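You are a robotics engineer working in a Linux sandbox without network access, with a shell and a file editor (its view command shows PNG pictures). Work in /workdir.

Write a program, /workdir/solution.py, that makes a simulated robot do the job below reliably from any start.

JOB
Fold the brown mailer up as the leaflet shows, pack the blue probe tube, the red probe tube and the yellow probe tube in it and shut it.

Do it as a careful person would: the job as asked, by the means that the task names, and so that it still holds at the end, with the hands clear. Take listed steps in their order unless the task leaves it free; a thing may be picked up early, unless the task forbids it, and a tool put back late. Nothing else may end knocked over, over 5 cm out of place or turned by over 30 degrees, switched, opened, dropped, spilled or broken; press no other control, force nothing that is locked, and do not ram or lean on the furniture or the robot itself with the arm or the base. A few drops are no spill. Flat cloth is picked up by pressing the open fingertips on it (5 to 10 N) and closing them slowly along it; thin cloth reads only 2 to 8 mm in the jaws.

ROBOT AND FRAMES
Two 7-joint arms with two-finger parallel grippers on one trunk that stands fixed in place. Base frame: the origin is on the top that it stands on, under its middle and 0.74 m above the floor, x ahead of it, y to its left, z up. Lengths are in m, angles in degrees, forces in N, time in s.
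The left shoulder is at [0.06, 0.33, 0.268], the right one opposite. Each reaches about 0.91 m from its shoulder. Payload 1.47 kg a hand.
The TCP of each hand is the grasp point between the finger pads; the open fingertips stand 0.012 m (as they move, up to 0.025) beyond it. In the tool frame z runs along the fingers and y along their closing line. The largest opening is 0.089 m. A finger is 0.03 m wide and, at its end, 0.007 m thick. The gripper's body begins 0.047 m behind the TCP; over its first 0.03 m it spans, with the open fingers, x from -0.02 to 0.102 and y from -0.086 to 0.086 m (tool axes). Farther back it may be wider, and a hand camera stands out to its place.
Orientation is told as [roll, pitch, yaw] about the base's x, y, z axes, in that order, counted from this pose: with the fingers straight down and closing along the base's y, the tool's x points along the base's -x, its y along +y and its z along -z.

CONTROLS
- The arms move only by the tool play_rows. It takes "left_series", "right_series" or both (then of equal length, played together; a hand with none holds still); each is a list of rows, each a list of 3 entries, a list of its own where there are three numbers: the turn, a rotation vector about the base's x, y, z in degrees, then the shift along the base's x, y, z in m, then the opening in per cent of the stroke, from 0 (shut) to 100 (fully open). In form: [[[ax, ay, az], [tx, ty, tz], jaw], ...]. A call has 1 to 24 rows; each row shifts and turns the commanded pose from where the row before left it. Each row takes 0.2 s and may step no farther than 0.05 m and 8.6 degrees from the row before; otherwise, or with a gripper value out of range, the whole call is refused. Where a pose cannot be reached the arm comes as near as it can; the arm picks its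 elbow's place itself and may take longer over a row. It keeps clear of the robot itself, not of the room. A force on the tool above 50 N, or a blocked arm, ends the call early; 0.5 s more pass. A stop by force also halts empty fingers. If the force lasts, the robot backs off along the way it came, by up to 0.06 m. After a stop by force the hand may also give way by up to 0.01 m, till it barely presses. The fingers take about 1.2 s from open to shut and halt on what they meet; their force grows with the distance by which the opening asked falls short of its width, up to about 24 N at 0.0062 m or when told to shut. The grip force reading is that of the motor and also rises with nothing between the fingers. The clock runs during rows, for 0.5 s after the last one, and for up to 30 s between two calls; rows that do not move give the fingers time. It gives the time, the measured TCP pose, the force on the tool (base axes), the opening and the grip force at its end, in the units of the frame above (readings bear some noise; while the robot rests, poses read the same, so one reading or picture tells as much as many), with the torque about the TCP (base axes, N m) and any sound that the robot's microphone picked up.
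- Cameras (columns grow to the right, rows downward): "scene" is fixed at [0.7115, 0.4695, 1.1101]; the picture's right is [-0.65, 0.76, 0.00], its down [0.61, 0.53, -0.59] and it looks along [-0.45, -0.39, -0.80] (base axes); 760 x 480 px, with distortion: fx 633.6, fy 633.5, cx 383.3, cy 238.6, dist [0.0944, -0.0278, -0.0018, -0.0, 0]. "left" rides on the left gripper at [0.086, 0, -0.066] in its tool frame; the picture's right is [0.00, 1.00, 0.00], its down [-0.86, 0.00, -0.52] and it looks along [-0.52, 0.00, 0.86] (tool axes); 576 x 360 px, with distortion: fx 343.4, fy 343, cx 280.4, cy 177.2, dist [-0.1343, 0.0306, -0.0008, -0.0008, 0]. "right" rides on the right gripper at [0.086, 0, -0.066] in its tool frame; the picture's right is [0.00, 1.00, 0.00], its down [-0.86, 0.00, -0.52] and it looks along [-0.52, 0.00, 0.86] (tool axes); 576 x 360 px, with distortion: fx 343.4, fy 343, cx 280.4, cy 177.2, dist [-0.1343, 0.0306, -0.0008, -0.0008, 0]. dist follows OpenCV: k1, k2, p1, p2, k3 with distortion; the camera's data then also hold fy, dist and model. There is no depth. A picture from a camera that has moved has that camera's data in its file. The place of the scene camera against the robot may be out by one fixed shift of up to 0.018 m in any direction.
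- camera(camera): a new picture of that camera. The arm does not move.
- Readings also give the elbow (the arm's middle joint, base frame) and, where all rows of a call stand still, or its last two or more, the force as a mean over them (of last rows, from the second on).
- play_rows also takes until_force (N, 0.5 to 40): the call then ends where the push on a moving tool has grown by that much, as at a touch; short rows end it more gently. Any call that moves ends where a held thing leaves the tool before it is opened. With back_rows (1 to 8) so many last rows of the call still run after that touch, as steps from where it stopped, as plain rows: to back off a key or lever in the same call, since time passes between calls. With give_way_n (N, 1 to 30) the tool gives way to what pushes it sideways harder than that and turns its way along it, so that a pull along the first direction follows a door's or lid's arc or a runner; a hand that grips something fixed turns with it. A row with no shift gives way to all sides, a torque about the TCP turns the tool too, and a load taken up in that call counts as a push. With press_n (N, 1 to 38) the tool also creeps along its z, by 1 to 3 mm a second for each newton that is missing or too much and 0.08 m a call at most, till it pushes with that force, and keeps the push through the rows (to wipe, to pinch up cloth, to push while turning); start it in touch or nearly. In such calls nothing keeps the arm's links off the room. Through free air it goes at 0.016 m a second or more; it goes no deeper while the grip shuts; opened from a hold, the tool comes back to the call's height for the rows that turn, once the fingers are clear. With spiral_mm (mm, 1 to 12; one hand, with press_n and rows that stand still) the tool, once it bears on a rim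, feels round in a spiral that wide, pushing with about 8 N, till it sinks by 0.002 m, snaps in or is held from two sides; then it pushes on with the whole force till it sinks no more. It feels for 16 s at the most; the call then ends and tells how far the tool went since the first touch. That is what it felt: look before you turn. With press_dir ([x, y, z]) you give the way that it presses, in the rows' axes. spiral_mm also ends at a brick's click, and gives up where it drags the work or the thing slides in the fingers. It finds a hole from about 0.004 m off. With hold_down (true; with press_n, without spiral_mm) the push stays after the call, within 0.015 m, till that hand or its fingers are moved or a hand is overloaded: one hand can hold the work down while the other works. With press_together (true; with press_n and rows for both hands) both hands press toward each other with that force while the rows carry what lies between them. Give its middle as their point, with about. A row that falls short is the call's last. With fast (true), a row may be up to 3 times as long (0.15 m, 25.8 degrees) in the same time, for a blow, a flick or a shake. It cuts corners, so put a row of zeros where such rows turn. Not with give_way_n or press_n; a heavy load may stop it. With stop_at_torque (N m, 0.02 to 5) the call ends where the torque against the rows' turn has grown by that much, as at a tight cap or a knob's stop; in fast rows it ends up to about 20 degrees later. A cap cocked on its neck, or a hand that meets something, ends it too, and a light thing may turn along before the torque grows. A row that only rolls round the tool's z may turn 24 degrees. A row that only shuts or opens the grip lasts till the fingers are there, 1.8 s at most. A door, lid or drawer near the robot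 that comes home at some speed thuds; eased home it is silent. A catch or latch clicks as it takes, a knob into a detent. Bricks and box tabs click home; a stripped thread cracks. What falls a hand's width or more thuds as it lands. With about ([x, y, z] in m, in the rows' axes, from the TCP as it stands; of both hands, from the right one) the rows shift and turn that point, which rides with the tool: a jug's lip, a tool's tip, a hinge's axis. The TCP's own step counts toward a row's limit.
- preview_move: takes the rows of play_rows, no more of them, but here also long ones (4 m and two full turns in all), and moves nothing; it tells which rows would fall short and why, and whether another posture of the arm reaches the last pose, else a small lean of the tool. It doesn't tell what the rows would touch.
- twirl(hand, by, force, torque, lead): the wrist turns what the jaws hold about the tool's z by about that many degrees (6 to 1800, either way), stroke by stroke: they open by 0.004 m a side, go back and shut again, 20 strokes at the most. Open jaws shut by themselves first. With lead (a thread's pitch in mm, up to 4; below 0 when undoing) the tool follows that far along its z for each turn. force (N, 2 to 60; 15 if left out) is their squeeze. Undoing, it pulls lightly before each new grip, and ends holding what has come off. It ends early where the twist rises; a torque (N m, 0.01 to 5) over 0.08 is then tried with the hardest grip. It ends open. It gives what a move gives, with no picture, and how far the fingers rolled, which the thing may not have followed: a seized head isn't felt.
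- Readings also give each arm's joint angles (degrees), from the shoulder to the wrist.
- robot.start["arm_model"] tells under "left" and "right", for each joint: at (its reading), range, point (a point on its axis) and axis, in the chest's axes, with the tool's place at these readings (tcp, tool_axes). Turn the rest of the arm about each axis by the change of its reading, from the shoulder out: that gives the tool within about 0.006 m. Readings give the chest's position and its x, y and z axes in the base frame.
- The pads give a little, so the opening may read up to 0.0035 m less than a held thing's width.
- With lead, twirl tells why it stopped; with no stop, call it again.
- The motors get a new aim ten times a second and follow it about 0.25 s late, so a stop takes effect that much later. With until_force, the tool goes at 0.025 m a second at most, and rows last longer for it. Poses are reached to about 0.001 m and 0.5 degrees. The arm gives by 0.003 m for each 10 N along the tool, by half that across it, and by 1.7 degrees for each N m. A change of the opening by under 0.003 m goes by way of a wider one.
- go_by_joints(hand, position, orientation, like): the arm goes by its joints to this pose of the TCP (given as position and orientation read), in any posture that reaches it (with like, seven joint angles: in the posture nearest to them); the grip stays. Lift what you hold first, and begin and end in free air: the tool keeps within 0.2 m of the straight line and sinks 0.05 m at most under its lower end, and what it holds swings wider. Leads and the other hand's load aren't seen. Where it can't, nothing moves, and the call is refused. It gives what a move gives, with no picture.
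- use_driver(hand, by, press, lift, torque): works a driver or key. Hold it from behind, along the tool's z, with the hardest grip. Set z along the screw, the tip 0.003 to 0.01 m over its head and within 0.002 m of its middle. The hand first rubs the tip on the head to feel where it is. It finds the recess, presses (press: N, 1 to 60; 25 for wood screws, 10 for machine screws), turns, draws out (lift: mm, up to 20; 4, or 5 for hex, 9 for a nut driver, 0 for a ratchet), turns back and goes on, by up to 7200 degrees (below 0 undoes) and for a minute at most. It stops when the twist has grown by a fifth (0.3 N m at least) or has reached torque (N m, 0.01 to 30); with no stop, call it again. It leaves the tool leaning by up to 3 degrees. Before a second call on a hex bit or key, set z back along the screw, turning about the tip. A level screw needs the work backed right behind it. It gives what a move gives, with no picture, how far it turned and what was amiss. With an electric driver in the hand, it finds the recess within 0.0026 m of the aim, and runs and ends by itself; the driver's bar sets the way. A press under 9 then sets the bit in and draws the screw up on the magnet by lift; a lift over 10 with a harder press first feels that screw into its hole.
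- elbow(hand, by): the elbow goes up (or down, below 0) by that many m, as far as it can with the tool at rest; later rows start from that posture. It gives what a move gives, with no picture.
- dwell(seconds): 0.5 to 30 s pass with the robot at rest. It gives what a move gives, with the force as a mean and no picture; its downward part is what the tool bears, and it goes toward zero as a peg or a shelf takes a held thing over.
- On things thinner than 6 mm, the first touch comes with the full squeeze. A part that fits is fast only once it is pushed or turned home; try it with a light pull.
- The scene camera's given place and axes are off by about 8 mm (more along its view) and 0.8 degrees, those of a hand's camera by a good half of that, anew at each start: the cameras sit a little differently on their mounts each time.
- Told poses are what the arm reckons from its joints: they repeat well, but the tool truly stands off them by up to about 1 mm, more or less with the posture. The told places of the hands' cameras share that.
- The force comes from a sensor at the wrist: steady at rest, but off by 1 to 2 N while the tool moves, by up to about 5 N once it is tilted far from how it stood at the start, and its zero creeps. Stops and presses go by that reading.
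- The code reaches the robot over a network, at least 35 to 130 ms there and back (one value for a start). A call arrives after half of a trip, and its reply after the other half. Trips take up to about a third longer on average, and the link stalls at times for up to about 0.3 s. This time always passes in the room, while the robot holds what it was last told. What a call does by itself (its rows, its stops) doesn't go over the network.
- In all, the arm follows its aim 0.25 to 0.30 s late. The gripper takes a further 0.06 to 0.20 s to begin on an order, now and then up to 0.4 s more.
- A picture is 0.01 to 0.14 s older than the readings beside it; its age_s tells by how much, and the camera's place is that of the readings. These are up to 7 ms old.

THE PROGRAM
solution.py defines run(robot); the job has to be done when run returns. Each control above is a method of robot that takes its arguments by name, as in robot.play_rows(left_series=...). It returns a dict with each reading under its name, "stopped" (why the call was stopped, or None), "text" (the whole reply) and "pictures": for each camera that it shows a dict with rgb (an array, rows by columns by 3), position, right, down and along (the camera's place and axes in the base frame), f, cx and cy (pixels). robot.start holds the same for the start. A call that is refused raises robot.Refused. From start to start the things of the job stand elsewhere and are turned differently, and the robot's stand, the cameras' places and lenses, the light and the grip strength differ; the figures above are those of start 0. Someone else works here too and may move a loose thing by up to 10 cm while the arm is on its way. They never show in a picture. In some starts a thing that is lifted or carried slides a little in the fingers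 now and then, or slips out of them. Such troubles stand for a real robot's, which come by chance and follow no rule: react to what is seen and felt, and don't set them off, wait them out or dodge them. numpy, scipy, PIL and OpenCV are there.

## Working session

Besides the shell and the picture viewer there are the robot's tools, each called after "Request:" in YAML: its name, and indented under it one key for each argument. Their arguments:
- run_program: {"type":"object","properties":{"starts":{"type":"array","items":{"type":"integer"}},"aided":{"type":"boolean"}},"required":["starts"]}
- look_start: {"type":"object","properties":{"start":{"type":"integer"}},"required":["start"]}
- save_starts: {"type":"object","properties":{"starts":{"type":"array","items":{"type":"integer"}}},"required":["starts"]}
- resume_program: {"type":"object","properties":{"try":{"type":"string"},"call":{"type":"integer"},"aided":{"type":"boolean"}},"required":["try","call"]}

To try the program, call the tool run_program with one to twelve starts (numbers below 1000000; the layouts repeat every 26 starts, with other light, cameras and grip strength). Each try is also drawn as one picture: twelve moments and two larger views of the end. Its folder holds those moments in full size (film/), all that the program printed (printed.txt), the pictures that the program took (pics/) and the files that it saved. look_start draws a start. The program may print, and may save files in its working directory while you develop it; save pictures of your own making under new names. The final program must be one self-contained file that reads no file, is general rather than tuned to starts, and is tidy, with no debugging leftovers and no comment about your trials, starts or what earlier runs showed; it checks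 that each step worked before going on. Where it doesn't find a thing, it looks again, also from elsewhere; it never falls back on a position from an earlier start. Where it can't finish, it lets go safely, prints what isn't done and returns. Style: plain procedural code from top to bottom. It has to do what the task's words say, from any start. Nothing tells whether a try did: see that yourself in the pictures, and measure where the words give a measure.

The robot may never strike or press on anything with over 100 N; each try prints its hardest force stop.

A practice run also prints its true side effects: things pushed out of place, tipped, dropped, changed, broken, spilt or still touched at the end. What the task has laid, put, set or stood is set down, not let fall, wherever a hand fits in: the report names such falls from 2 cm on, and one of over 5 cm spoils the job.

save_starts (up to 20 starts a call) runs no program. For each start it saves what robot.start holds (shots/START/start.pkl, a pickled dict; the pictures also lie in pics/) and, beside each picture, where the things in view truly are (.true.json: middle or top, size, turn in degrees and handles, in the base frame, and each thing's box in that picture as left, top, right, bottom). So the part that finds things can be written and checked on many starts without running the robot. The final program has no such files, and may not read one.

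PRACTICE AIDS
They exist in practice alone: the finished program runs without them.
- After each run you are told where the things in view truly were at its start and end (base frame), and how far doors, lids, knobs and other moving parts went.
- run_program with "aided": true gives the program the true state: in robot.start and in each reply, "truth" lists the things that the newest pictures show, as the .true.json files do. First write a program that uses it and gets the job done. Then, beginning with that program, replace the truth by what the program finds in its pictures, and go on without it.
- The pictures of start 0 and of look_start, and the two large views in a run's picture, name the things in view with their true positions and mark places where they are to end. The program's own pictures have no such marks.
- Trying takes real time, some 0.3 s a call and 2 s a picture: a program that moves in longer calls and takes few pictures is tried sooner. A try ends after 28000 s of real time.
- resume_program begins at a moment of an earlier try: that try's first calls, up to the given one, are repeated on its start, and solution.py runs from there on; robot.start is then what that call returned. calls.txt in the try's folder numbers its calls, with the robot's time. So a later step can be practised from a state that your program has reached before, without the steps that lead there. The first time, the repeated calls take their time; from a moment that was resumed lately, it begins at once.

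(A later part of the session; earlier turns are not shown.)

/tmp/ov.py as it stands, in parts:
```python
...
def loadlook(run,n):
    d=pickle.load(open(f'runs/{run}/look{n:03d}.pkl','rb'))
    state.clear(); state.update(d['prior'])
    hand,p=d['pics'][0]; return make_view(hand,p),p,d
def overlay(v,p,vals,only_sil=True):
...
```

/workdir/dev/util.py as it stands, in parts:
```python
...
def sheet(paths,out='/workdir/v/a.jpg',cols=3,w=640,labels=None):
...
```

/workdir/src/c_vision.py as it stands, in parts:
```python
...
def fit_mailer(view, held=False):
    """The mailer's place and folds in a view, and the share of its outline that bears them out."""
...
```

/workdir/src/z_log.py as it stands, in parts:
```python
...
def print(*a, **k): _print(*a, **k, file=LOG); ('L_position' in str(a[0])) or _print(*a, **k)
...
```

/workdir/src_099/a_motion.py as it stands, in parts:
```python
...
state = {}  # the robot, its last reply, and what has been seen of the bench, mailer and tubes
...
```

```bash
cd /workdir && cat good_099.py | sed -n 960,1442p
```

```text
    move("left", [pose_at(name, a) for a in np.linspace(peak, 80, 5)] + [moved(pose_at(name, 80), UP * 30, back=50)])
    state["folds"][name] = max(state["folds"][name], 88)


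def beside(side):
    """Bring the left hand from above to one end of the mailer."""
    if not is_held_down():
        raise Trouble("the right hand has lost its hold on the mailer")
    travel("left", fingertips(at(0, side * 230, 130), side_tool(side, 90, 45)), 0)


def push_wall_upright(side, wall):
    """Push the front (1) or back (-1) wall in again, from one end of the mailer."""
    axes = side_tool(side, 90 - wall * 32, 55)

    def pose_at(angle):
        c, s = cs(angle)
        outer = along_box(wall * s, 0, -c)
        corners = FINGER_CORNERS[FINGER_CORNERS[:, 2] == 0] @ axes.T
        point = at(wall * (49 + 38 * c), side * 100, 1.5 + 38 * s) + 1.5 * outer
        return fingertips(point - corners[np.argmin(corners @ outer)], axes)

    outside = moved(pose_at(50), along_box(0, side * 70, 20))
    move("left", [outside, pose_at(50), pose_at(75), pose_at(94)], step=15)
    wait(1.5)
    move("left", [pose_at(50), outside])
    name = "front" if wall > 0 else "back"
    state["folds"][name] = max(state["folds"][name], 83)


def hold_floor(side, v=52):
    """Hold the floor, v from its middle toward the far end from side."""
    back = lean(0, 10) if side > 0 else lean(90, 8)
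    hold_down((12, -side * v, 3), tool(back, (1, 0, 0)), force=20)


def fold_ears(side):
    """Fold in the two ears at one end, with both walls upright."""
    ears = [("back ear", side), ("front ear", side)]
    peak = 148 if state["locked"] else 158
    watch(ears)
    for _ in range(4):
        short = [name for name in ears if state["folds"][name] < 70]
        leaning = [wall for wall, name in ((1, "front"), (-1, "back")) if state["folds"][name] < 79]
        if not short and not leaning:
            return
        beside(side)
        for name in short:
            crease_flap(name, ear_pose, peak)
        if not short:
            for wall in leaning:
                push_wall_upright(side, wall)
        look_at_mailer()
        peak = min(peak + 8, 172)
    if min(state["folds"][name] for name in ears) < 60 or min(state["folds"]["front"], state["folds"]["back"]) < 72:
        raise Trouble("the ears do not stay folded in")


def roll_pose(side, v, z, tilt, opening):
    """The left hand across the side wall, the end of its inner finger's pad at (v, z)."""
    axes = tool(spin((0, 1, 0), 2) @ lean(side * 90, tilt), (1, 0, 0))
    outward = axes[:, 1] * np.sign(axes[:, 1] @ along_box(0, side, 0))
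    return fingertips(at(12, side * v, z) + outward * opening / 2, axes, opening)


def way_over_flat_wall():
    """The inner finger raises the outer wall from below and rolls the inner wall over the ears."""
    way = [(230, 60, 30, 45), (265, 20, 30, 45), (262, -30, 35, 45)]
    for angle in np.linspace(-16, 80, 11):
        (c, s), reach = cs(angle), np.interp(angle, [-16, 20, 80], [120, 114, 98])
        way.append((119 + reach * c, 1.5 + reach * s, np.interp(angle, [30, 80], [47, 32]), 45))
    for angle in np.linspace(90, 180, 7):
        c, s = cs(angle)
        way.append((119 + 36 * c + 7 * s, 62 + 36 * s, np.interp(angle, [90, 150, 180], [30, 12, 8]), 45))
    return way + [(86, 48, 4, 40), (90, 36, 2, 33)]


def way_over_sprung_wall():
    """The outer finger raises a wall that has sprung open; the inner one closes in above it, then rolls it."""
    outer_finger = [(215, 60, 50, 88), (205, 30, 50, 88), (195, 14, 50, 88), (170, 14, 50, 88), (150, 24, 48, 88),
                    (135, 36, 45, 85), (123, 45, 40, 80), (123, 47, 35, 68), (123, 49, 30, 56), (122, 50, 25, 45),
                    (121, 48, 13, 41), (121, 44, 4, 37), (122, 35, 2, 33)]
    return [(v - opening * cs(tilt)[0], z + opening * cs(tilt)[1], tilt, opening)
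            for v, z, tilt, opening in outer_finger]


def roll_side(side):
    """Roll the side wall over the ears and close the fingers on both of its layers."""
    way = way_over_sprung_wall() if state["folds"]["inner wall", side] > 30 else way_over_flat_wall()
    way += [(95, 27, 0, 26), (100, 23, 0, 21), (104, 23, 0, 16), (108, 25, 0, 12)]
    way = [roll_pose(side, *step) for step in way]
    travel("left", moved(way[0], UP * 50), 0)
    move("left", way[:4])
    move("left", way[4:], step=10)
    for rise in (0, 3, 6):
        move("left", [moved(roll_pose(side, 110.5, 27 + rise, 0, 10), opening=0)])
        thickness = opening_of("left")
        if thickness < 11:
            break
    # Sliding down with a light squeeze draws the inner wall's tab into the mouth of its slot.
    set_opening("left", thickness - 1.8)
    move("left", [moved(pose_of("left"), UP * -13)], step=2, until_force=28)


def tab_clicked():
    return state["clicks"] > state["locked"]


def seat_tab(side):
    """Open the hand wide and press on the wall's top, while the inner finger keeps the tab over its slot."""
    set_opening("left", 15)
    move("left", [roll_pose(side, 107.5, 19, 0, opening) for opening in np.linspace(19, 88, 16)])
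    for v in (114.5, 117):
        move("left", [roll_pose(side, 111, 19, 0, 88), roll_pose(side, v, 19, 0, 88)], step=3)
        move("left", [roll_pose(side, v, 7, 0, 88)], step=3, until_force=6)
        press("left", 31, rows=8)
        if tab_clicked():
            break
    move("left", [roll_pose(side, 102, 24, 0, 88), roll_pose(side, 102, 100, 0, 88)])


def lock_side(side, force):
    """Press on the wall's top with the closed fingers, which drives the inner wall's tab fully home."""
    pose = fingertips(at(8, side * 113, 64), tool(lean(0, 10), (1, 0, 0)))
    if pose_of("left")[0][2] > 150:
        travel("left", moved(pose, along_box(0, side * 70, 70)), 0)
    move("left", [moved(pose, UP * 28)] * 4 + [moved(pose, UP * 9)])
    move("left", [moved(pose, UP * -7)], step=4, until_force=2)
    press("left", force, rows=8)
    move("left", [moved(pose, UP * 28), moved(pose, along_box(0, side * 70, 70))])


def fold_side(side):
    """Close one end: ears in, side wall over them, and its tab home in the floor."""
    def is_closed():
        return state["folds"]["outer wall", side] > 78 and state["folds"]["inner wall", side] > 82

    turn_mailer(*END_TO_FRONT[side])
    hold_floor(side)
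    if state["folds"]["outer wall", side] < 12:
        fold_ears(side)
    watch(shapes=[{(part, side): fold for part, fold in zip(SIDE_WALL, shape)} for shape in SIDE_SHAPES])
    for force in (31, 31, 38, 38):
        if not is_closed():
            roll_side(side)
            seat_tab(side)
        lock_side(side, force)
        look_at_mailer()
        if is_closed() and tab_clicked():
            break
    if not is_closed():
        raise Trouble("the side wall does not stay locked")
    state["locked"] += 1
    state["folds"].update({("front ear", side): 90, ("back ear", side): 90, **state["shapes"][0]})


def fold_wing(side):
    """Fold one wing of the lid in, so that it will pass inside the side wall."""
    name, peak = ("wing", side), 178 if side > 0 else 172
    if side > 0:
        turn_mailer(*PACKING_PLACE, v=-30)
        hold_floor(side, 35)
    elif not is_held_down():
        turn_mailer(*END_TO_FRONT[side])
        hold_floor(side)
    watch([name])
    for _ in range(3):
        if state["folds"][name] > 82:
            break
        beside(side)
        crease_flap(name, wing_pose, peak)
        look_at_mailer()
        peak = min(peak + 8, 186)
    if not 76 < state["folds"][name] < 108:
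        raise Trouble("a wing of the lid does not stay folded in")


# ---------------------------------------------------------------- packing

def grip_pose(tube, along=0.0, tilt=0.0, opening=28.0):
    """The right fingers on either side of a tube's upper half, along from its middle."""
    axis = lean(tube[2], 90)
    point = np.array([*tube[:2], 10]) + axis * along
    return moved(fingertips(point, tool_axes(lean(tube[2], tilt), axis), TUBE_WIDTH), opening=opening)


def holds_tube():
    return state["right opening"] < TUBE_WIDTH - 3.5 < opening_of("right")


def grip_tube(pose, above=18.0):
    travel("right", moved(pose, UP * above), 0)
    if move("right", [pose], step=5, until_force=4):
        raise Trouble("the right hand came down on something beside the tube")
    set_opening("right", 12)
    if not holds_tube() or opening_of("right") > TUBE_WIDTH + 2.5:
        raise Trouble("no tube is between the right fingers")


def in_easy_reach(tube):
    """Whether the right hand can take a tube by its middle, clear of the robot and the mailer."""
    return (np.linalg.norm(tube[:2] - ARM_BASE["right"]) > 215 and np.linalg.norm(tube[:2]) > 145
            and tube[0] > 90 and tube[1] < state["place"][1] - 130)


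def draw_tube_out(colour):
    """Draw a tube by its front end to a free spot where it can be taken by its middle."""
    tube = state["tubes"][colour]
    others = [t for name, t in state["tubes"].items() if name != colour]
    x = min(210, state["bench front"] - 112)

    def room(y):
        points = np.linspace((x - 102, y), (x + 102, y), 12)
        return min([distance_to_tube(points, other).min() for other in others] + [40]) - 0.05 * abs(y + 70)

    goal = np.array([x, max(np.arange(-120, -10, 10.0), key=room), 0])
    grip_tube(grip_pose(tube, 90, 25))
    held = grip_pose(goal, 90, 25, opening=12)
    move("right", [moved(pose_of("right"), UP * 2), moved(held, UP * 2), held], step=12)
    set_opening("right", 28)
    lift("right", 80)
    state["tubes"][colour] = goal


def over_floor(u, v, z, opening=12.0):
    """The right fingers as they hold a tube lengthwise in the mailer, their ends at (u, v, z)."""
    return moved(fingertips(at(u, v, z), tool(UP, (0, 1, 0)), TUBE_WIDTH), opening=opening)


def lay_tube_in(tube):
    """Carry the gripped tube over the front wall and set it down; one that will not go in is taken back."""
    way = [over_floor(110, 0, 85), over_floor(60, 0, 88), over_floor(15, 0, 85)]
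    lift("right", 60)
    move("right", way, step=20)
    if not holds_tube():
        raise Trouble("the tube slipped out of the right hand")
    if move("right", [over_floor(15, 0, 22)], step=5, until_force=3):
        back = grip_pose(tube, opening=12)
        move("right", way[::-1] + [moved(back, UP * 50), moved(back, UP * 12)], step=20)
        move("right", [moved(back, UP * -2)], step=4, until_force=1.5)
        raise Trouble("the tube met something on its way into the mailer")
    move("right", [over_floor(15, 0, 11)], step=4, until_force=1.5)
    set_opening("right", 23)
    lift("right", 110)


def centre_tube(u, v):
    """Shift a tube in the mailer along its length, so that the lid's wings can pass its ends."""
    grip_tube(over_floor(u, 0, 13, 24), 72)
    move("right", [over_floor(u, -v, 13.5)], step=3, until_force=6)
    set_opening("right", 23)
    lift("right", 110)


def shove_tubes_back():
    """With one finger inside the front wall and one outside, push the tubes toward the back wall."""
    axes, opening = tool(UP, (0, 1, 0)), 66.0

    def finger_at(u, z):
        return fingertips(at(u + 7 + opening / 2, 0, z), axes, opening)

    move("right", [finger_at(16, 85), finger_at(31, 78)])
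    if move("right", [finger_at(31, 13)], step=5, until_force=4) and pose_of("right")[0][2] > finger_at(31, 18)[0][2]:
        raise Trouble("the right hand met something in the mailer")
    move("right", [finger_at(-4.5, 13), finger_at(10, 13), finger_at(20, 90)], step=10)


def fetch_tube(colour):
    if not in_easy_reach(state["tubes"][colour]):
        look_at_tube(colour, lambda tube: moved(grip_pose(tube, 80, 18, 60), UP * 100))
        draw_tube_out(colour)
    look_at_tube(colour, lambda tube: moved(grip_pose(tube, 45, 0, 60), UP * 105))
    if in_easy_reach(state["tubes"][colour]):
        grip_tube(grip_pose(state["tubes"][colour]))
        lay_tube_in(state["tubes"][colour])


def packing_place():
    """The mailer's place for packing, with room for the fingers between its front wall and the tubes."""
    (x, y), yaw = PACKING_PLACE
    nearest = max((tube[1] + abs(cs(tube[2])[1]) * TUBE_LENGTH / 2 for tube in state["tubes"].values()), default=0)
    return (x, np.clip(nearest + 100, y, y + 70)), yaw


def pack_tubes():
    """Lay the tubes in behind the front wall, one at a time, and push each back to make room for the next."""
    for _ in range(14):
        turn_mailer(*packing_place())
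        go_to_rest("left")
        inside = look_into_mailer()
        state["tubes"] = {colour: tube for colour, tube in state["tubes"].items() if colour not in inside}
        outside = [colour for colour in COLOURS if colour in state["tubes"]]
        u, v = max(inside.values(), default=(-49, 0))
        if u > 8 and abs(v) > 3.5:
            centre_tube(u, v)
        elif not outside:
            return
        elif u > -8:
            shove_tubes_back()
        else:
            fetch_tube(outside[0])
    raise Trouble("the tubes do not come to lie in the mailer")


# ---------------------------------------------------------------- shutting

def slope(angle):
    """A direction (u, z) that leans from upright toward the front by angle."""
    return np.array(cs(angle)[::-1])


def lid_point(back, lid, s, tuck=0.0, r=0.0):
    """A point (u, z) on the outer face: s along the lid, then r along its tuck flap.

    back is the back wall's fold, lid the lid's lean from upright and tuck the flap's fold.
    """
    return ((-49, 1.5) + 59 * slope(back - 90) + s * slope(lid) + r * slope(lid + tuck)
            + 1.5 * slope(lid + tuck - 90))


def lid_pose(middle, v, tilt, opening):
    return fingertips(at(middle[0], v, middle[1]), tool(lean(0, tilt), (0, 1, 0)), opening)


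def finger_on(point, finger, tilt, opening):
    """The front (1) or rear (-1) left finger with its pad's end at point."""
    return lid_pose(point - finger * opening / 2 * slope(tilt + 90), -20, tilt, opening)


def corner_grip(lid, tuck, s=70, r=27, opening=24):
    """The left fingers across the fold of lid and tuck flap, which keeps the flap bent in."""
    a, b = lid_point(91, lid, s), lid_point(91, lid, 95, tuck, r)
    return lid_pose((a + b) / 2, -20, np.degrees(np.arctan2(a[1] - b[1], b[0] - a[0])), opening)


def stand_lid_up():
    """Hook a finger under the tuck flap's edge and bend a half-shut lid back."""
    def under_edge(lid, depth=22):
        tilt = np.clip(lid + 20, 10, 75)
        edge = lid_point(88, lid, 95, 57, 53)
        return finger_on(edge - depth * slope(tilt), 1, tilt, np.interp(lid, [0, 45], [45, 75]))

    lid = min(state["folds"]["lid"] + 11, 64)
    travel("left", under_edge(lid, -25), 250)
    move("left", [under_edge(angle) for angle in np.linspace(lid, -35, 14)], step=15)
    wait(3)
    move("left", [under_edge(angle) for angle in (-20, 0, 20)] + [under_edge(20, -40)])
    state["folds"].update({"back": 86, "lid": 0, "tuck": 52})


def crease_tuck():
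    """Crease the tuck flap lightly: its spring against the front wall is what keeps the lid shut."""
    hinge = (-49, 1.5) + 154 * slope(-5)

    def astride(tilt, opening, r=20):
        return lid_pose(hinge + r * slope(tilt), 30, tilt, opening)

    turn, shift = panel_frames(state["folds"])["tuck"]
    edge = (turn @ (-256, 0, 1.5) + shift)[0]
    first = moved(astride(30, 62), along_box(edge - hinge[0] - 6, 0, 0))
    travel("left", moved(first, UP * 45), 250)
    if move("left", [first], step=5, until_force=5):
        raise Trouble("the left hand came down on the tuck flap")
    move("left", [astride(30, 6)])
    move("left", [astride(tilt, 6) for tilt in np.linspace(35, 100, 12)])
    wait(4)
    move("left", [astride(tilt, 6) for tilt in np.linspace(95, 65, 5)] + [astride(65, 20), astride(65, 20, 75)])
    state["folds"]["tuck"] = 52


def swing_lid_shut():
    """Bend the tuck flap in, lead it down behind the front wall and press the lid home."""
    def on_flap(lid, tuck, tilt=14, opening=65, r=32):
        return finger_on(lid_point(86, lid, 95, tuck, r), 1, tilt, opening)

    def on_lid(lid, s, tilt, opening):
        return finger_on(lid_point(91, lid, s), -1, tilt, opening)

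    first = on_flap(2, min(40, state["folds"]["tuck"] - 12))
    travel("left", moved(first, UP * 30), 250)
    move("left", [first])
    bend = [on_flap(5, 62), on_flap(9, 80), on_flap(15, 105), on_flap(15, 116, 5, 55, 29)]
    move("left", bend, step=10)
    # One call at one opening: a small change of it would go by way of a wider one and let the flap spring out.
    grips = [(20, 118)] * 3 + [(34, 118), (48, 121, 68), (60, 124, 66), (68, 124, 64, 24)]
    for way in ([corner_grip(*grip) for grip in grips], [corner_grip(73, 121, 58, 21, 34.5)]):
        if move("left", way, step=6, until_force=22):
            raise Trouble("the tuck flap caught on the front wall")
    move("left", [on_lid(74, 58, 20, 38), on_lid(75, 58, 5, 45), on_lid(77, 60, -5, 60)], step=10)
    move("left", [on_lid(84, 68, -5, 60), on_lid(91, 68, -5, 60)], step=4, until_force=20)
    press("left", 14, rows=8)
    wait(5)
    move("left", [moved(pose_of("left"), UP * 12)], step=3)
    state["folds"].update({"tuck": 90, "back": 90})


def lid_is_shut():
    return state["folds"]["lid"] + state["folds"]["back"] > 168


def shut_lid():
    if not lid_is_shut():
        half_shut = state["folds"]["lid"] > 12
        if not half_shut:
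            turn_mailer((min(285, state["bench front"] - 65), 40), 90, v=-30)
        hold_down((5, -120.5, 62), tool(lean(-90, 15), (0, -1, 0)), 62, force=26, x=-11)
        if half_shut:
            stand_lid_up()
        watch(["tuck"])
        look_along_lid()
        for _ in range(2):
            if state["folds"]["tuck"] < 30:
                crease_tuck()
                look_along_lid()
        watch(shapes=[{"lid": lid} for lid in (91, 68, 52, 36, 18, 0)])
        swing_lid_shut()
        lift("left", 200)
        look_at_mailer()
    if not lid_is_shut():
        raise Trouble("the lid does not stay shut")
    if pose_of("right")[0][2] < 150:
        # The side wall that was locked first only seats fully once the other walls stand square.
        lock_side(1, 31)
    go_to_rest("right")
    look_at_mailer()
    if not lid_is_shut():
        raise Trouble("the lid has sprung open again")
    go_to_rest("left")


# ---------------------------------------------------------------- the job

def let_go():
    """Set down what is held, open both hands, draw them back and take them to where they wait."""
    for hand in ("left", "right"):
        try:
            if hand == "right" and holds_tube():
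                pose = pose_of(hand)
                move(hand, [moved(pose, UP * (30 - pose[0][2]))], step=5, until_force=2, may_fall_short=True)
            pose = moved(pose_of(hand), opening=min(opening_of(hand) + 14, STROKE))
            move(hand, [pose] * 3 + [moved(pose, back=50)], step=15, may_fall_short=True)
            go_to_rest(hand)
        except Trouble as trouble:
            print(f"While letting go: {trouble}.")


def carry_out(name, step, *arguments):
    """Do a step; after trouble let go, see how the mailer lies and try again. Returns True if it got done."""
    for attempt in range(5):
        state["attempt"] = attempt
        try:
            if attempt and "place" in state:
                look_at_mailer()
            step(*arguments)
            watch()
            return True
        except Trouble as trouble:
            print(f"While {name}: {trouble}.")
            let_go()
    return False


STEPS = [("finding the mailer and the tubes", survey),
         ("folding the front wall", fold_front_wall),
         ("folding the back wall", fold_back_wall),
         ("folding the first side", fold_side, 1),
         ("folding the second side", fold_side, -1),
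         ("folding the first wing", fold_wing, -1),
         ("folding the second wing", fold_wing, 1),
         ("packing the tubes", pack_tubes),
         ("shutting the lid", shut_lid)]


def run(robot):
    state.clear()
    state.update({"robot": robot, "reply": robot.start, "clicks": 0, "locked": 0, "tubes": {},
                  "mounts": {}, "folds": dict.fromkeys(PANELS, 0.0), "left opening": STROKE, "right opening": STROKE})
    watch()
    for k, step in enumerate(STEPS):
        if not carry_out(*step):
            print("Not done:", "; ".join(left_over[0] for left_over in STEPS[k:]))
            return
    print("The mailer is folded, packed and shut.")
```

```bash
cd /workdir && cat fin.sh b.sh z.sh y.sh; cat dev/z21.py; ls dev | tail -30; ls runs | tail -8; ls runs/101_start212 runs/102_start212; cat /tmp/ov.py /tmp/t212.py; cat src/z_log.py
```

```text
#!/bin/bash
cd /workdir; cat src/a_motion.py src/b_model.py src/c_vision.py src/d_steps.py > solution.py; python3 -m py_compile solution.py
#!/bin/bash
# b.sh [last step] [run dir] [resume step]: development build
cd /workdir; cat ${PARTS:-src/a_motion.py src/b_model.py src/c_vision.py src/d_steps.py src/z_log.py} > solution.py
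echo "LAST = ${1:-99}" >> solution.py
if [ -n "$2" ]; then python3 -c "
import pickle,glob
f=glob.glob('runs/$2/**/step$3.pkl',recursive=True)[0]; b=open(f,'rb').read()
open('solution.py','a').write('RESUME = %r\n'%b); print('resume at call',pickle.loads(b)['call'])"; else echo "RESUME = None" >> solution.py; fi
python3 -m py_compile solution.py
#!/bin/bash
# z.sh experiment pkl
cd /workdir; cat src/a_motion.py src/b_model.py src/c_vision.py src/d_steps.py src/z_log.py dev/ylib.py dev/$1.py > solution.py
python3 -c "
open('solution.py','a').write('\nPRIOR = %r\n'%open('$2','rb').read())"
python3 -m py_compile solution.py
#!/bin/bash
# y.sh experiment run look
cd /workdir; cat src/a_motion.py src/b_model.py src/c_vision.py src/d_steps.py src/z_log.py dev/ylib.py dev/$1.py > solution.py
python3 -c "
import pickle
d=pickle.load(open('runs/$2/look%03d.pkl'%$3,'rb')); d.pop('pics'); print('camera call',d.get('call'))
open('solution.py','a').write('\nPRIOR = %r\n'%pickle.dumps(d))"
python3 -m py_compile solution.py
def xl(tag='', cams=('scene', 'left', 'right')):
    for c in cams: absorb(state['robot'].camera(camera=c))
    f = TRUE['folds']; o, M = box_frame(); e = TRUE['place'] - state['place']; e[2] = wrap(e[2]); b = f['back'] or 91
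    tip = (-49, 1.5) + 59 * slope(b - 90) + 95 * slope(b - 90 + f['lid']) + 53 * slope(b - 90 + f['lid'] + f['tuck'])
    say(tag, *[f"{short(k)[0]}{f[k]:.0f}" + '?' * (k not in TRUE['seen']) for k in ('front', 'back', 'lid', 'tuck')], 'tip', ints(tip),
        'F', ints(np.array(state['reply']['left_contact_force']) @ M), 'o %.1f/%.1f' % (opening_of('left'), state['left opening']), gf(), '|', ints(np.r_[(np.r_[e[:2], 0] @ M)[:2], e[2]]))
CAMS = [('left',)]
def tracel():
    global call
    inner = call
    def call(control, **a):
        r = inner(control, **a)
        m = re.search(r"stopped in row (\d+)[^\n]*", r['text'])
        if control == 'play_rows' and TRACE: xl(m.group(0)[11:70] if m else '', CAMS[0])
        return r
def views(tag):
    go_to_rest("right"); watch(); 
    x, y, _ = state["place"]; travel("left", upright(x + 175, y - 15, 240), 250); take_view("left")
    for v, z, tilt in ((30, 240, 0), (96, 247, 20), (125, 240, 30)):
        travel("left", (at(0, v, z), tool(lean(90, tilt), (0, 1, 0)), STROKE), 250); take_view("left")
    xl(tag + ' L%d' % NLOOK[0])
def hold(): hold_down((5, -120.5, 62), tool(lean(-90, 15), (0, -1, 0)), 62, force=26, x=-11)
def run(robot):
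    yinit(robot); watch()
    travel("left", moved(on_lid(-22, 80, 10, 70), UP * 70), 260)
    move("left", [on_lid(-22, 80, 10, 70)] + [on_lid(a, 75, np.interp(a, [0, 40, 80], [20, 35, 20]), 88) for a in np.linspace(-5, 80, 10)], step=12)
    wait(3); xl('pushed'); lift("left", 220); xl('released')
    views('flap outside')
    state["folds"].update({"lid": TRUE['folds']['lid'] - 11, "tuck": TRUE['folds']['tuck'], "back": 90}); pl = state['place'].copy()
    try: hold()
    except Trouble as t: say(t)
    stand_lid_up(); watch(["tuck"]); look_along_lid(); xl('stood'); watch()
    swing_lid(); move("left", [moved(pose_of("left"), UP * 30)], step=3); lift("left", 200); state["folds"].update({"tuck": 90, "back": 90, "lid": 91})
    views('ajar')
    hold(); travel("left", on_lid(60, 60), 200); press_lid_home(); look_at_mailer(); lock_side(1, 31)
    views('shut')
v6.py
v7.py
vt.py
wing.py
x1.py
x2.py
x3.py
x4.py
xlib.py
y1.py
y100.py
y101.py
y102.py
y103.py
y104.py
y2.py
y3.py
ylib.py
z1.py
z2.py
z20.py
z21.py
z3.py
z4.py
z5.py
z6.py
z7.py
z_truth_old.py
zl.py
zr.py
099_start205
099_start207
099_start210
099_start212
099_start215
100_start212
101_start212
102_start212
runs/101_start212:
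calls.txt
film
film.png
log.txt
look001.pkl
look002.pkl
look003.pkl
look004.pkl
pics
printed.txt
solution.py

runs/102_start212:
calls.txt
film
film.png
log.txt
look001.pkl
look002.pkl
look003.pkl
look004.pkl
look005.pkl
look006.pkl
look007.pkl
look008.pkl
look009.pkl
look010.pkl
look011.pkl
look012.pkl
look013.pkl
look014.pkl
pics
printed.txt
solution.py
import pickle,sys,glob,numpy as np
sys.path.insert(0,'/workdir')
from solution import *
import cv2
from dev.util import sheet
def loadlook(run,n):
    d=pickle.load(open(f'runs/{run}/look{n:03d}.pkl','rb'))
    state.clear(); state.update(d['prior'])
    hand,p=d['pics'][0]; return make_view(hand,p),p,d
def overlay(v,p,vals,only_sil=True):
    lens = np.array([[p["f"], 0, p["cx"]], [0, p["fy"], p["cy"]], [0, 0, 1]])
    ideal = np.array([[FOCAL, 0, CANVAS[0] / 2], [0, FOCAL, CANVAS[1] / 2], [0, 0, 1]])
    src = cv2.initUndistortRectifyMap(lens, np.array(p["dist"], float), None, ideal, CANVAS, cv2.CV_32FC1)
    rgb=cv2.resize(cv2.remap(p['rgb'],*src,cv2.INTER_LINEAR),None,fx=2,fy=2)
    fr=frames_of('mailer',vals); cam=camera_of(v,vals)
    ow,pts,nr=silhouette(fr,cam)
    for q in project(cam,placed(fr,ow,pts)): cv2.circle(rgb,(int(q[0]*2),int(q[1]*2)),2,(255,0,255),-1)
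    return rgb[:,320:960].copy()
if __name__=='__main__':
    ims=[]
    v,p,d=loadlook('101_start212',3)
    for lid in (91,78):
        state['shapes']=[{'lid':lid}]; vals,sh=fit_mailer(v); print(lid,sh,[round(vals[k],1) for k in PLACE+('lid','back')]); ims.append(overlay(v,p,vals))
    _,card,ground=v['mailer']; ims.append(cv2.resize(np.dstack([card*255,ground*255,0*card]).astype(np.uint8),None,fx=2,fy=2)[:,320:960].copy())
    sheet(ims,cols=3,w=600)
import sys,glob,pickle,numpy as np,cv2
sys.path.insert(0,'/workdir')
from solution import *
import solution as S
from dev.util import *
def pic(p):
    c=load(p); return c
def calib(run):
    f=sorted(glob.glob(f'runs/{run}/pics/*.png')); f=[p for p in f if '/000_' not in p]
    state.clear(); state.update({"mounts":{},"casts":{},"folds":dict.fromkeys(PANELS,0.0),"tubes":{}}); watch()
    left=[make_view('left',pic(p)) for p in f[:3]]; right=[make_view('right',pic(p)) for p in f[3:8]]
    values = {**state["folds"], "x": 240, "y": 190, "yaw": 90}
    values = search([left[0], left[2], right[3]], "mailer", values, 190, 12, np.arange(-180, 180, 6.0))
    values = search(left + right, "mailer", values, 10, 5, np.arange(-4, 5, 2.0))
    mounts = {(hand, k): doubt for hand in REST for k, doubt in enumerate((3, 3, 7, 0.5, 0.5, 0.5))}
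    values, share = refine(left + right, "mailer", values, {"x": 20, "y": 20, "yaw": 10, **mounts}, (20, 14, 10, 7, 4, 3, 3))
    state["mounts"] = {key: values[key] for key in mounts}
    return share
if __name__=='__main__':
    print(calib('099_start212'))
    F=dict.fromkeys(PANELS,90.0)
    for s in (1,-1): F.update({('outer wall',s):89.5,('wall top',s):84,('inner wall',s):95.5})
    F.update({'front':84,'back':90,'lid':91,'tuck':90})
    for n in (407,417,423,425):
        v=make_view('left',pic(f'runs/099_start212/pics/{n}_left.png'))
        out=[]
        for lid in (91,68,52,36):
            state['folds']=dict(F); state['place']=np.array([286.,48,90]) if n<420 else np.array([285.,55,93]); watch(shapes=[{'lid':lid}])
            val,sh=fit_mailer(v); out.append('%d->%.0f b%.0f f%.0f (%.0f,%.0f,%.0f) sh%.2f'%(lid,val['lid'],val['back'],val['front'],val['x'],val['y'],val['yaw'],sh))
        print(n,*out,sep=' | ')


# ======== development logging (uses the truth, where given, only to print errors) ========
import pickle, copy, traceback
NAMES = {'front wall': 'front', 'back wall': 'back', 'lid': 'lid', 'tuck flap': 'tuck'}
for w, sd in (('right', 1), ('left', -1)):
    for n in ('front ear', 'back ear', 'outer wall', 'wall top', 'inner wall'): NAMES[f'{w} {n}'] = (n, sd)
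    NAMES[f'{w} lid wing'] = ('wing', sd)
TRUE = {'folds': dict.fromkeys(PANELS, 0.0), 'tubes': {}, 'seen': set(), 'place': None}
NCALL, NLOOK, SHOWN = [0], [0], {}
def short(k): return k if isinstance(k, str) else ''.join(w[0] for w in k[0].split()) + '+-'[k[1] < 0]
def absorb(r):
    TRUE['seen'] = set()
    for t in r.get('truth', []):
        n = t['name'].replace('brown mailer', '').strip()
        if 'now' in t: TRUE['folds'][NAMES[n]] = t['now']; TRUE['seen'].add(NAMES[n])
        elif n == '': TRUE['place'] = np.array([t['centre'][0] * 1000, t['centre'][1] * 1000, t['yaw']]); TRUE['seen'].add('place')
        elif 'tube' in n: TRUE['tubes'][n.split()[0]] = np.array([t['centre'][0] * 1000, t['centre'][1] * 1000, wrap(t['yaw'], 180), t['centre'][2] * 1000]); TRUE['seen'].add(n.split()[0])
def plain(): return copy.deepcopy({k: v for k, v in state.items() if k not in ('robot', 'reply')})
def say(*a): print('%3.0f c%d' % (state['reply']['time_s'], NCALL[0]), *a)
def ints(v): return ','.join('%.0f' % x for x in v).replace('-0,', '0,')
def take_view(hand):
    r = state['robot'].camera(camera=hand); absorb(r); NLOOK[0] += 1
    pickle.dump({'pics': [(hand, r['pictures'][hand])], 'prior': plain(), 'call': NCALL[0], 'true': TRUE, 'by': [f.name for f in traceback.extract_stack()[-5:-1]]}, open(f'look{NLOOK[0]:03d}.pkl', 'wb'))
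    return make_view(hand, r['pictures'][hand])
LOG = open('log.txt', 'w', buffering=1); _print = print
def say(*a): _print('%3.0f c%d' % (state['reply']['time_s'], NCALL[0]), *a, file=LOG)
def print(*a, **k): _print(*a, **k, file=LOG); ('L_position' in str(a[0])) or _print(*a, **k)
_fit_mailer = fit_mailer
def fit_mailer(view, held=False):
    v, sh = _fit_mailer(view, held)
    p = np.array([v[k] for k in PLACE]); out = [f'L{NLOOK[0]}', ints(p)]
    if np.abs(p - state['place']).max() > 5: out.append('moved ' + ints(p - state['place']))
    if sh < 0.75: out.append('sh%.2f' % sh)
    if 'place' in TRUE['seen']:
        e = p - TRUE['place']; e[2] = wrap(e[2])
        if np.abs(e).max() > 2: out.append('ERR ' + ints(e))
    for k in PANELS:
        bad = k in TRUE['seen'] and abs(v[k] - TRUE['folds'][k]) > 5
        if (abs(v[k] - SHOWN.get(k, 0)) > 3.5 and (k[0] not in SIDE_WALL or v['outer wall', k[1]] < 80)) or (bad and SHOWN.get((k, 't')) != round(TRUE['folds'][k] / 3)):
            out.append(f'{short(k)}={v[k]:.0f}' + (f"/{TRUE['folds'][k]:.0f}" if k in TRUE['seen'] else '')); SHOWN[k] = v[k]; SHOWN[k, 't'] = round(TRUE['folds'][k] / 3)
    if len(out) > 2: say(*out)
    return v, sh
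_fit_tube = fit_tube
def fit_tube(views, colour, place, reach):
    p, sh = _fit_tube(views, colour, place, reach)
    e = p - TRUE['tubes'][colour][:3] if colour in TRUE['tubes'] else 0 * p
    if sh < 0.55 or np.abs(e).max() > 2.5 or (len(views) == 1 and np.abs(p[:2] - place[:2]).max() > 8): say(f'L{NLOOK[0]}', colour, ints(p), 'sh%.2f' % sh, 'err', ints(e))
    return p, sh
_look_into = look_into_mailer
def look_into_mailer():
    r = _look_into(); out = []
    for c, uv in r.items():
        out.append(f'{c[0]}({ints(uv)})')
        if c in TRUE['seen'] and TRUE['place'] is not None:
            o, M = box_frame(TRUE['place']); t = ((np.r_[TRUE['tubes'][c][:2], 0] - o) @ M)[:2]
            if np.abs(t - uv).max() > 2: out[-1] += f'/({ints(t)})'
    if out: say('in', *out)
    return r
_set_opening = set_opening
def set_opening(hand, opening):
    if hand == 'left' and opening < 20: say('thick %.1f' % opening_of('left'))
    _set_opening(hand, opening)
_call = call
def call(control, **a):
    r = _call(control, **a)
    if 'heard' in r['text']: say([l for l in r['text'].split('\n') if 'heard' in l][0], a.get('press_n', ''), traceback.extract_stack()[-3].name)
    return r
_let_go = let_go
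def let_go():
    import sys
    t = sys.exc_info()[1]
    if t:
        say('in', *[f.name for f in traceback.extract_tb(t.__traceback__)[1:]])
        print(*[l[:120].replace('left', 'L').replace('right', 'R') for l in state['reply']['text'].split('\n') if l.split(':')[0].split('_')[-1] in ('position',) or 'contact' in l or 'reach' in l], sep='; ')
        for c in ('scene', 'left', 'right'): state['robot'].camera(camera=c)
        FAILS.append(1)
    _let_go()
    if len(FAILS) > MOST_FAILS: raise StopIteration
FAILS = []
class Counting:
    def __init__(s, robot): s.r = robot; s.Refused = robot.Refused
    def __getattr__(s, n):
        def f(**k):
            NCALL[0] += 1; return getattr(s.r, n)(**k)
        return f
def run(robot):
    state.clear()
    state.update({"robot": Counting(robot), "reply": robot.start, "clicks": 0, "locked": 0, "edges": [], "shapes": [{}], "tubes": {},
                  "mounts": {}, "casts": {}, "folds": dict.fromkeys(PANELS, 0.0), "left opening": STROKE, "right opening": STROKE})
    first = 0
    if RESUME:
        d = pickle.loads(RESUME); first = d['step']; state.update(d['state']); TRUE.update(d['true']); NCALL[0] = d['call']; SHOWN.update(state['folds'])
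    try:
        for k, step in list(enumerate(STEPS))[first:LAST]:
            pickle.dump({'step': k, 'state': plain(), 'true': TRUE, 'call': NCALL[0]}, open(f'step{k}.pkl', 'wb'))
            if k == 1: say(ints(state['place']), 'bench', state['bench front'], state['bench left'])
            if not carry_out(*step): return print('NOT DONE', step[0])
    except StopIteration:
        return print('GIVEN UP')
    print('done')
MOST_FAILS = 6
_is_held_down = is_held_down
def is_held_down():
    f = state["reply"]["right_contact_force"][2]
    if abs(f - 20) > 5: say('hold %.0f' % f)
    return _is_held_down()
_move = move
def move(hand, way, *a, **k):
    r = _move(hand, way, *a, **k)
    if traceback.extract_stack()[-2].name == 'swing_lid' and k.get('until_force') == 22:
        say('swing F', ints(np.array(state['reply']['left_contact_force']) @ box_frame()[1]), 'o %.1f' % opening_of('left'))
    return r
_call2 = call
def call(control, **a):
    r = _call2(control, **a)
    if 'held thing left' in r['text']: say('left the tool', [f.name for f in traceback.extract_stack()[-6:-1] if f.name not in ('move', 'call')][-1])
    return r
```

```bash
cd /workdir && cat runs/101_start212/printed.txt | cut -c1-260 | head -40; echo; cat runs/102_start212/printed.txt | cut -c1-260 | head -40; cat dev/z20.py; cat dev/util.py
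```

```text
Traceback (most recent call last):
  File "solution.py", line 1671, in run
    views('shut')
    ~~~~~^^^^^^^^
  File "solution.py", line 1655, in views
    travel("left", (at(0, v, z), tool(lean(90, tilt), (0, 1, 0)), STROKE), 250); take_view("left")
    ~~~~~~^^^^^^^^^^^^^^^^^^^^^^^^^^^^^^^^^^^^^^^^^^^^^^^^^^^^^^^^^^^^^^^^^^^^^
  File "solution.py", line 191, in travel
    move(hand, way + [goal], step=48)
    ~~~~^^^^^^^^^^^^^^^^^^^^^^^^^^^^^
  File "solution.py", line 1574, in move
    r = _move(hand, way, *a, **k)
  File "solution.py", line 156, in move
    raise Trouble(f"the {hand} hand " + (stop.group(0) if stop else "could not reach its goal"))
<run_path>.Trouble: the left hand stopped in row 5 (left hand): the arm was blocked (forearm on something outside); the commanded pose is now the measured one
def xl(tag='', cams=('scene', 'left', 'right')):
    for c in cams: absorb(state['robot'].camera(camera=c))
    f = TRUE['folds']; o, M = box_frame(); e = TRUE['place'] - state['place']; e[2] = wrap(e[2]); b = f['back'] or 91
    tip = (-49, 1.5) + 59 * slope(b - 90) + 95 * slope(b - 90 + f['lid']) + 53 * slope(b - 90 + f['lid'] + f['tuck'])
    say(tag, *[f"{short(k)[0]}{f[k]:.0f}" + '?' * (k not in TRUE['seen']) for k in ('front', 'back', 'lid', 'tuck')], 'tip', ints(tip),
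        'F', ints(np.array(state['reply']['left_contact_force']) @ M), 'o %.1f/%.1f' % (opening_of('left'), state['left opening']), gf(), '|', ints(np.r_[(np.r_[e[:2], 0] @ M)[:2], e[2]]))
CAMS = [('left',)]
def tracel():
    global call
    inner = call
    def call(control, **a):
        r = inner(control, **a)
        m = re.search(r"stopped in row (\d+)[^\n]*", r['text'])
        if control == 'play_rows' and TRACE: xl(m.group(0)[11:70] if m else '', CAMS[0])
        return r
def shapes_report(tag):
    v = take_view("left"); keep = state['shapes']; out = []
    for sh in LID_SHAPES[:6]:
        state['shapes'] = [sh]; val, share = _fit_mailer(v); out.append('%d>%.0f b%.0f %.2f' % (sh['lid'], val['lid'], val['back'], share))
    state['shapes'] = keep; say(tag, 'true %.0f' % TRUE['folds']['lid'], ' | '.join(out))
_lol = look_over_lid
def look_over_lid():
    _lol(); say('over lid: %.0f back %.0f' % (state['folds']['lid'], state['folds']['back'])); xl('seen'); shapes_report('end view')
def run(robot):
    yinit(robot); watch(shapes=LID_SHAPES)
    swing_lid(); xl('swung')
    move("left", [moved(pose_of("left"), UP * 30)], step=3); lift("left", 200); state["folds"].update({"tuck": 90, "back": 90})
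    xl('left'); look_at_mailer(); shapes_report('front view')
    let_go()
    carry_out("shutting", shut_lid); xl('end')
import numpy as np, json, cv2, pickle, glob, os
from PIL import Image, ImageDraw
def load(path):
    c=json.load(open(path.replace('.png','.json')))
    for k in ('position','right','down','along','dist'): c[k]=np.array(c[k],float)
    c['rgb']=np.array(Image.open(path).convert('RGB'))
    return c
def proj(c,P):
    d=np.asarray(P,float)-c['position']
    z=d@c['along']; x=d@c['right']/z; y=d@c['down']/z
    k1,k2,p1,p2,k3=c['dist']; r=x*x+y*y; g=1+k1*r+k2*r*r+k3*r**3
    xd=x*g+2*p1*x*y+p2*(r+2*x*x); yd=y*g+p1*(r+2*y*y)+2*p2*x*y
    return np.stack([c['f']*xd+c['cx'],c['fy']*yd+c['cy']],-1)
def ortho(c,x0,x1,y0,y1,z,res):
    xs=np.arange(x1,x0,-res); ys=np.arange(y1,y0,-res)
    X,Y=np.meshgrid(xs,ys,indexing='ij')
    uv=proj(c,np.stack([X,Y,0*X+z],-1)).astype(np.float32)
    return cv2.remap(c['rgb'],uv[...,0],uv[...,1],cv2.INTER_CUBIC)
def sheet(paths,out='/workdir/v/a.jpg',cols=3,w=640,labels=None):
    ims=[Image.open(p).convert('RGB') if isinstance(p,str) else Image.fromarray(p) for p in paths]
    h=int(w*ims[0].height/ims[0].width); rows=(len(ims)+cols-1)//cols
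    S=Image.new('RGB',(w*cols,h*rows))
    for i,a in enumerate(ims):
        a=a.resize((w,h),Image.LANCZOS)
        t=labels[i] if labels else (os.path.basename(paths[i]) if isinstance(paths[i],str) else str(i))
        ImageDraw.Draw(a).text((4,2),t,fill='yellow',font_size=16)
        S.paste(a,(w*(i%cols),h*(i//cols)))
    S.save(out,quality=88)
```

```bash
cd /workdir && ./fin.sh && cat > /tmp/e1.py <<'E'
import sys; sys.path.insert(0,'/tmp')
from ov import *
SH=[(91,90),(72,104),(66,57),(54,57),(42,57),(30,57),(15,57),(0,57)]
ims=[];lab=[]
for run,n in (('101_start212',1),('101_start212',3),('102_start212',1),('102_start212',2),('102_start212',7),('102_start212',8),('102_start212',11),('102_start212',12)):
    v,p,d=loadlook(run,n); t=d['true']['folds']; out=[];best=(0,None)
    state['edges']=[]; F=dict(state['folds'])
    for k in ('back',): state['folds'][k]=90
    for lid,tuck in SH:
        state['shapes']=[{'lid':lid,'tuck':tuck}]; vals,sh=fit_mailer(v); out.append('%d>%.0f/%.0f %.2f'%(lid,vals['lid'],vals['tuck'],sh))
        if sh>best[0]: best=(sh,vals)
    print(run,n,d['by'][-2:],'true %.0f/%.0f'%(t['lid'],t['tuck']),'|'.join(out))
    ims.append(overlay(v,p,best[1])); lab.append(f'{run[:3]} {n}')
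sheet(ims,cols=4,w=420,labels=lab)
E
python3 /tmp/e1.py
```

```text
101_start212 1 ['run', 'look_at_mailer'] true 78/100 91>91/90 0.97|72>71/104 0.97|66>70/57 0.96|54>58/57 0.93|42>42/57 0.58|30>30/57 0.58|15>15/57 0.83|0>0/57 0.84
101_start212 3 ['look_over_lid', 'look_over_lid'] true 77/100 91>89/90 0.81|72>80/104 0.83|66>79/57 0.62|54>53/57 0.57|42>42/57 0.58|30>30/57 0.60|15>16/57 0.74|0>10/56 0.73
102_start212 1 ['run', 'views'] true 44/56 91>92/90 0.82|72>71/104 0.73|66>70/57 0.90|54>49/57 0.97|42>45/57 0.96|30>32/57 0.56|15>15/57 0.57|0>1/57 0.76
102_start212 2 ['run', 'views'] true 44/56 91>89/90 0.53|72>57/104 0.57|66>52/57 0.95|54>48/57 0.95|42>45/57 0.97|30>32/57 0.52|15>12/57 0.47|0>-1/56 0.26
102_start212 7 ['run', 'views'] true 48/52 91>91/90 0.81|72>71/104 0.80|66>64/57 0.77|54>55/54 0.90|42>47/57 0.91|30>31/57 0.53|15>17/57 0.66|0>1/57 0.65
102_start212 8 ['run', 'views'] true 48/52 91>89/90 0.53|72>57/104 0.65|66>55/52 0.96|54>51/53 0.97|42>49/53 0.96|30>30/57 0.52|15>11/56 0.64|0>-3/56 0.46
102_start212 11 ['hold_down', 'look_at_mailer'] true 48/52 91>91/90 0.86|72>66/104 0.82|66>66/57 0.81|54>54/56 0.96|42>42/57 0.56|30>32/57 0.55|15>15/57 0.55|0>0/57 0.70
102_start212 12 ['run', 'look_at_mailer'] true 52/45 91>91/90 0.87|72>65/104 0.81|66>64/57 0.82|54>52/56 0.95|42>42/57 0.54|30>32/57 0.53|15>19/57 0.53|0>0/57 0.68
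```

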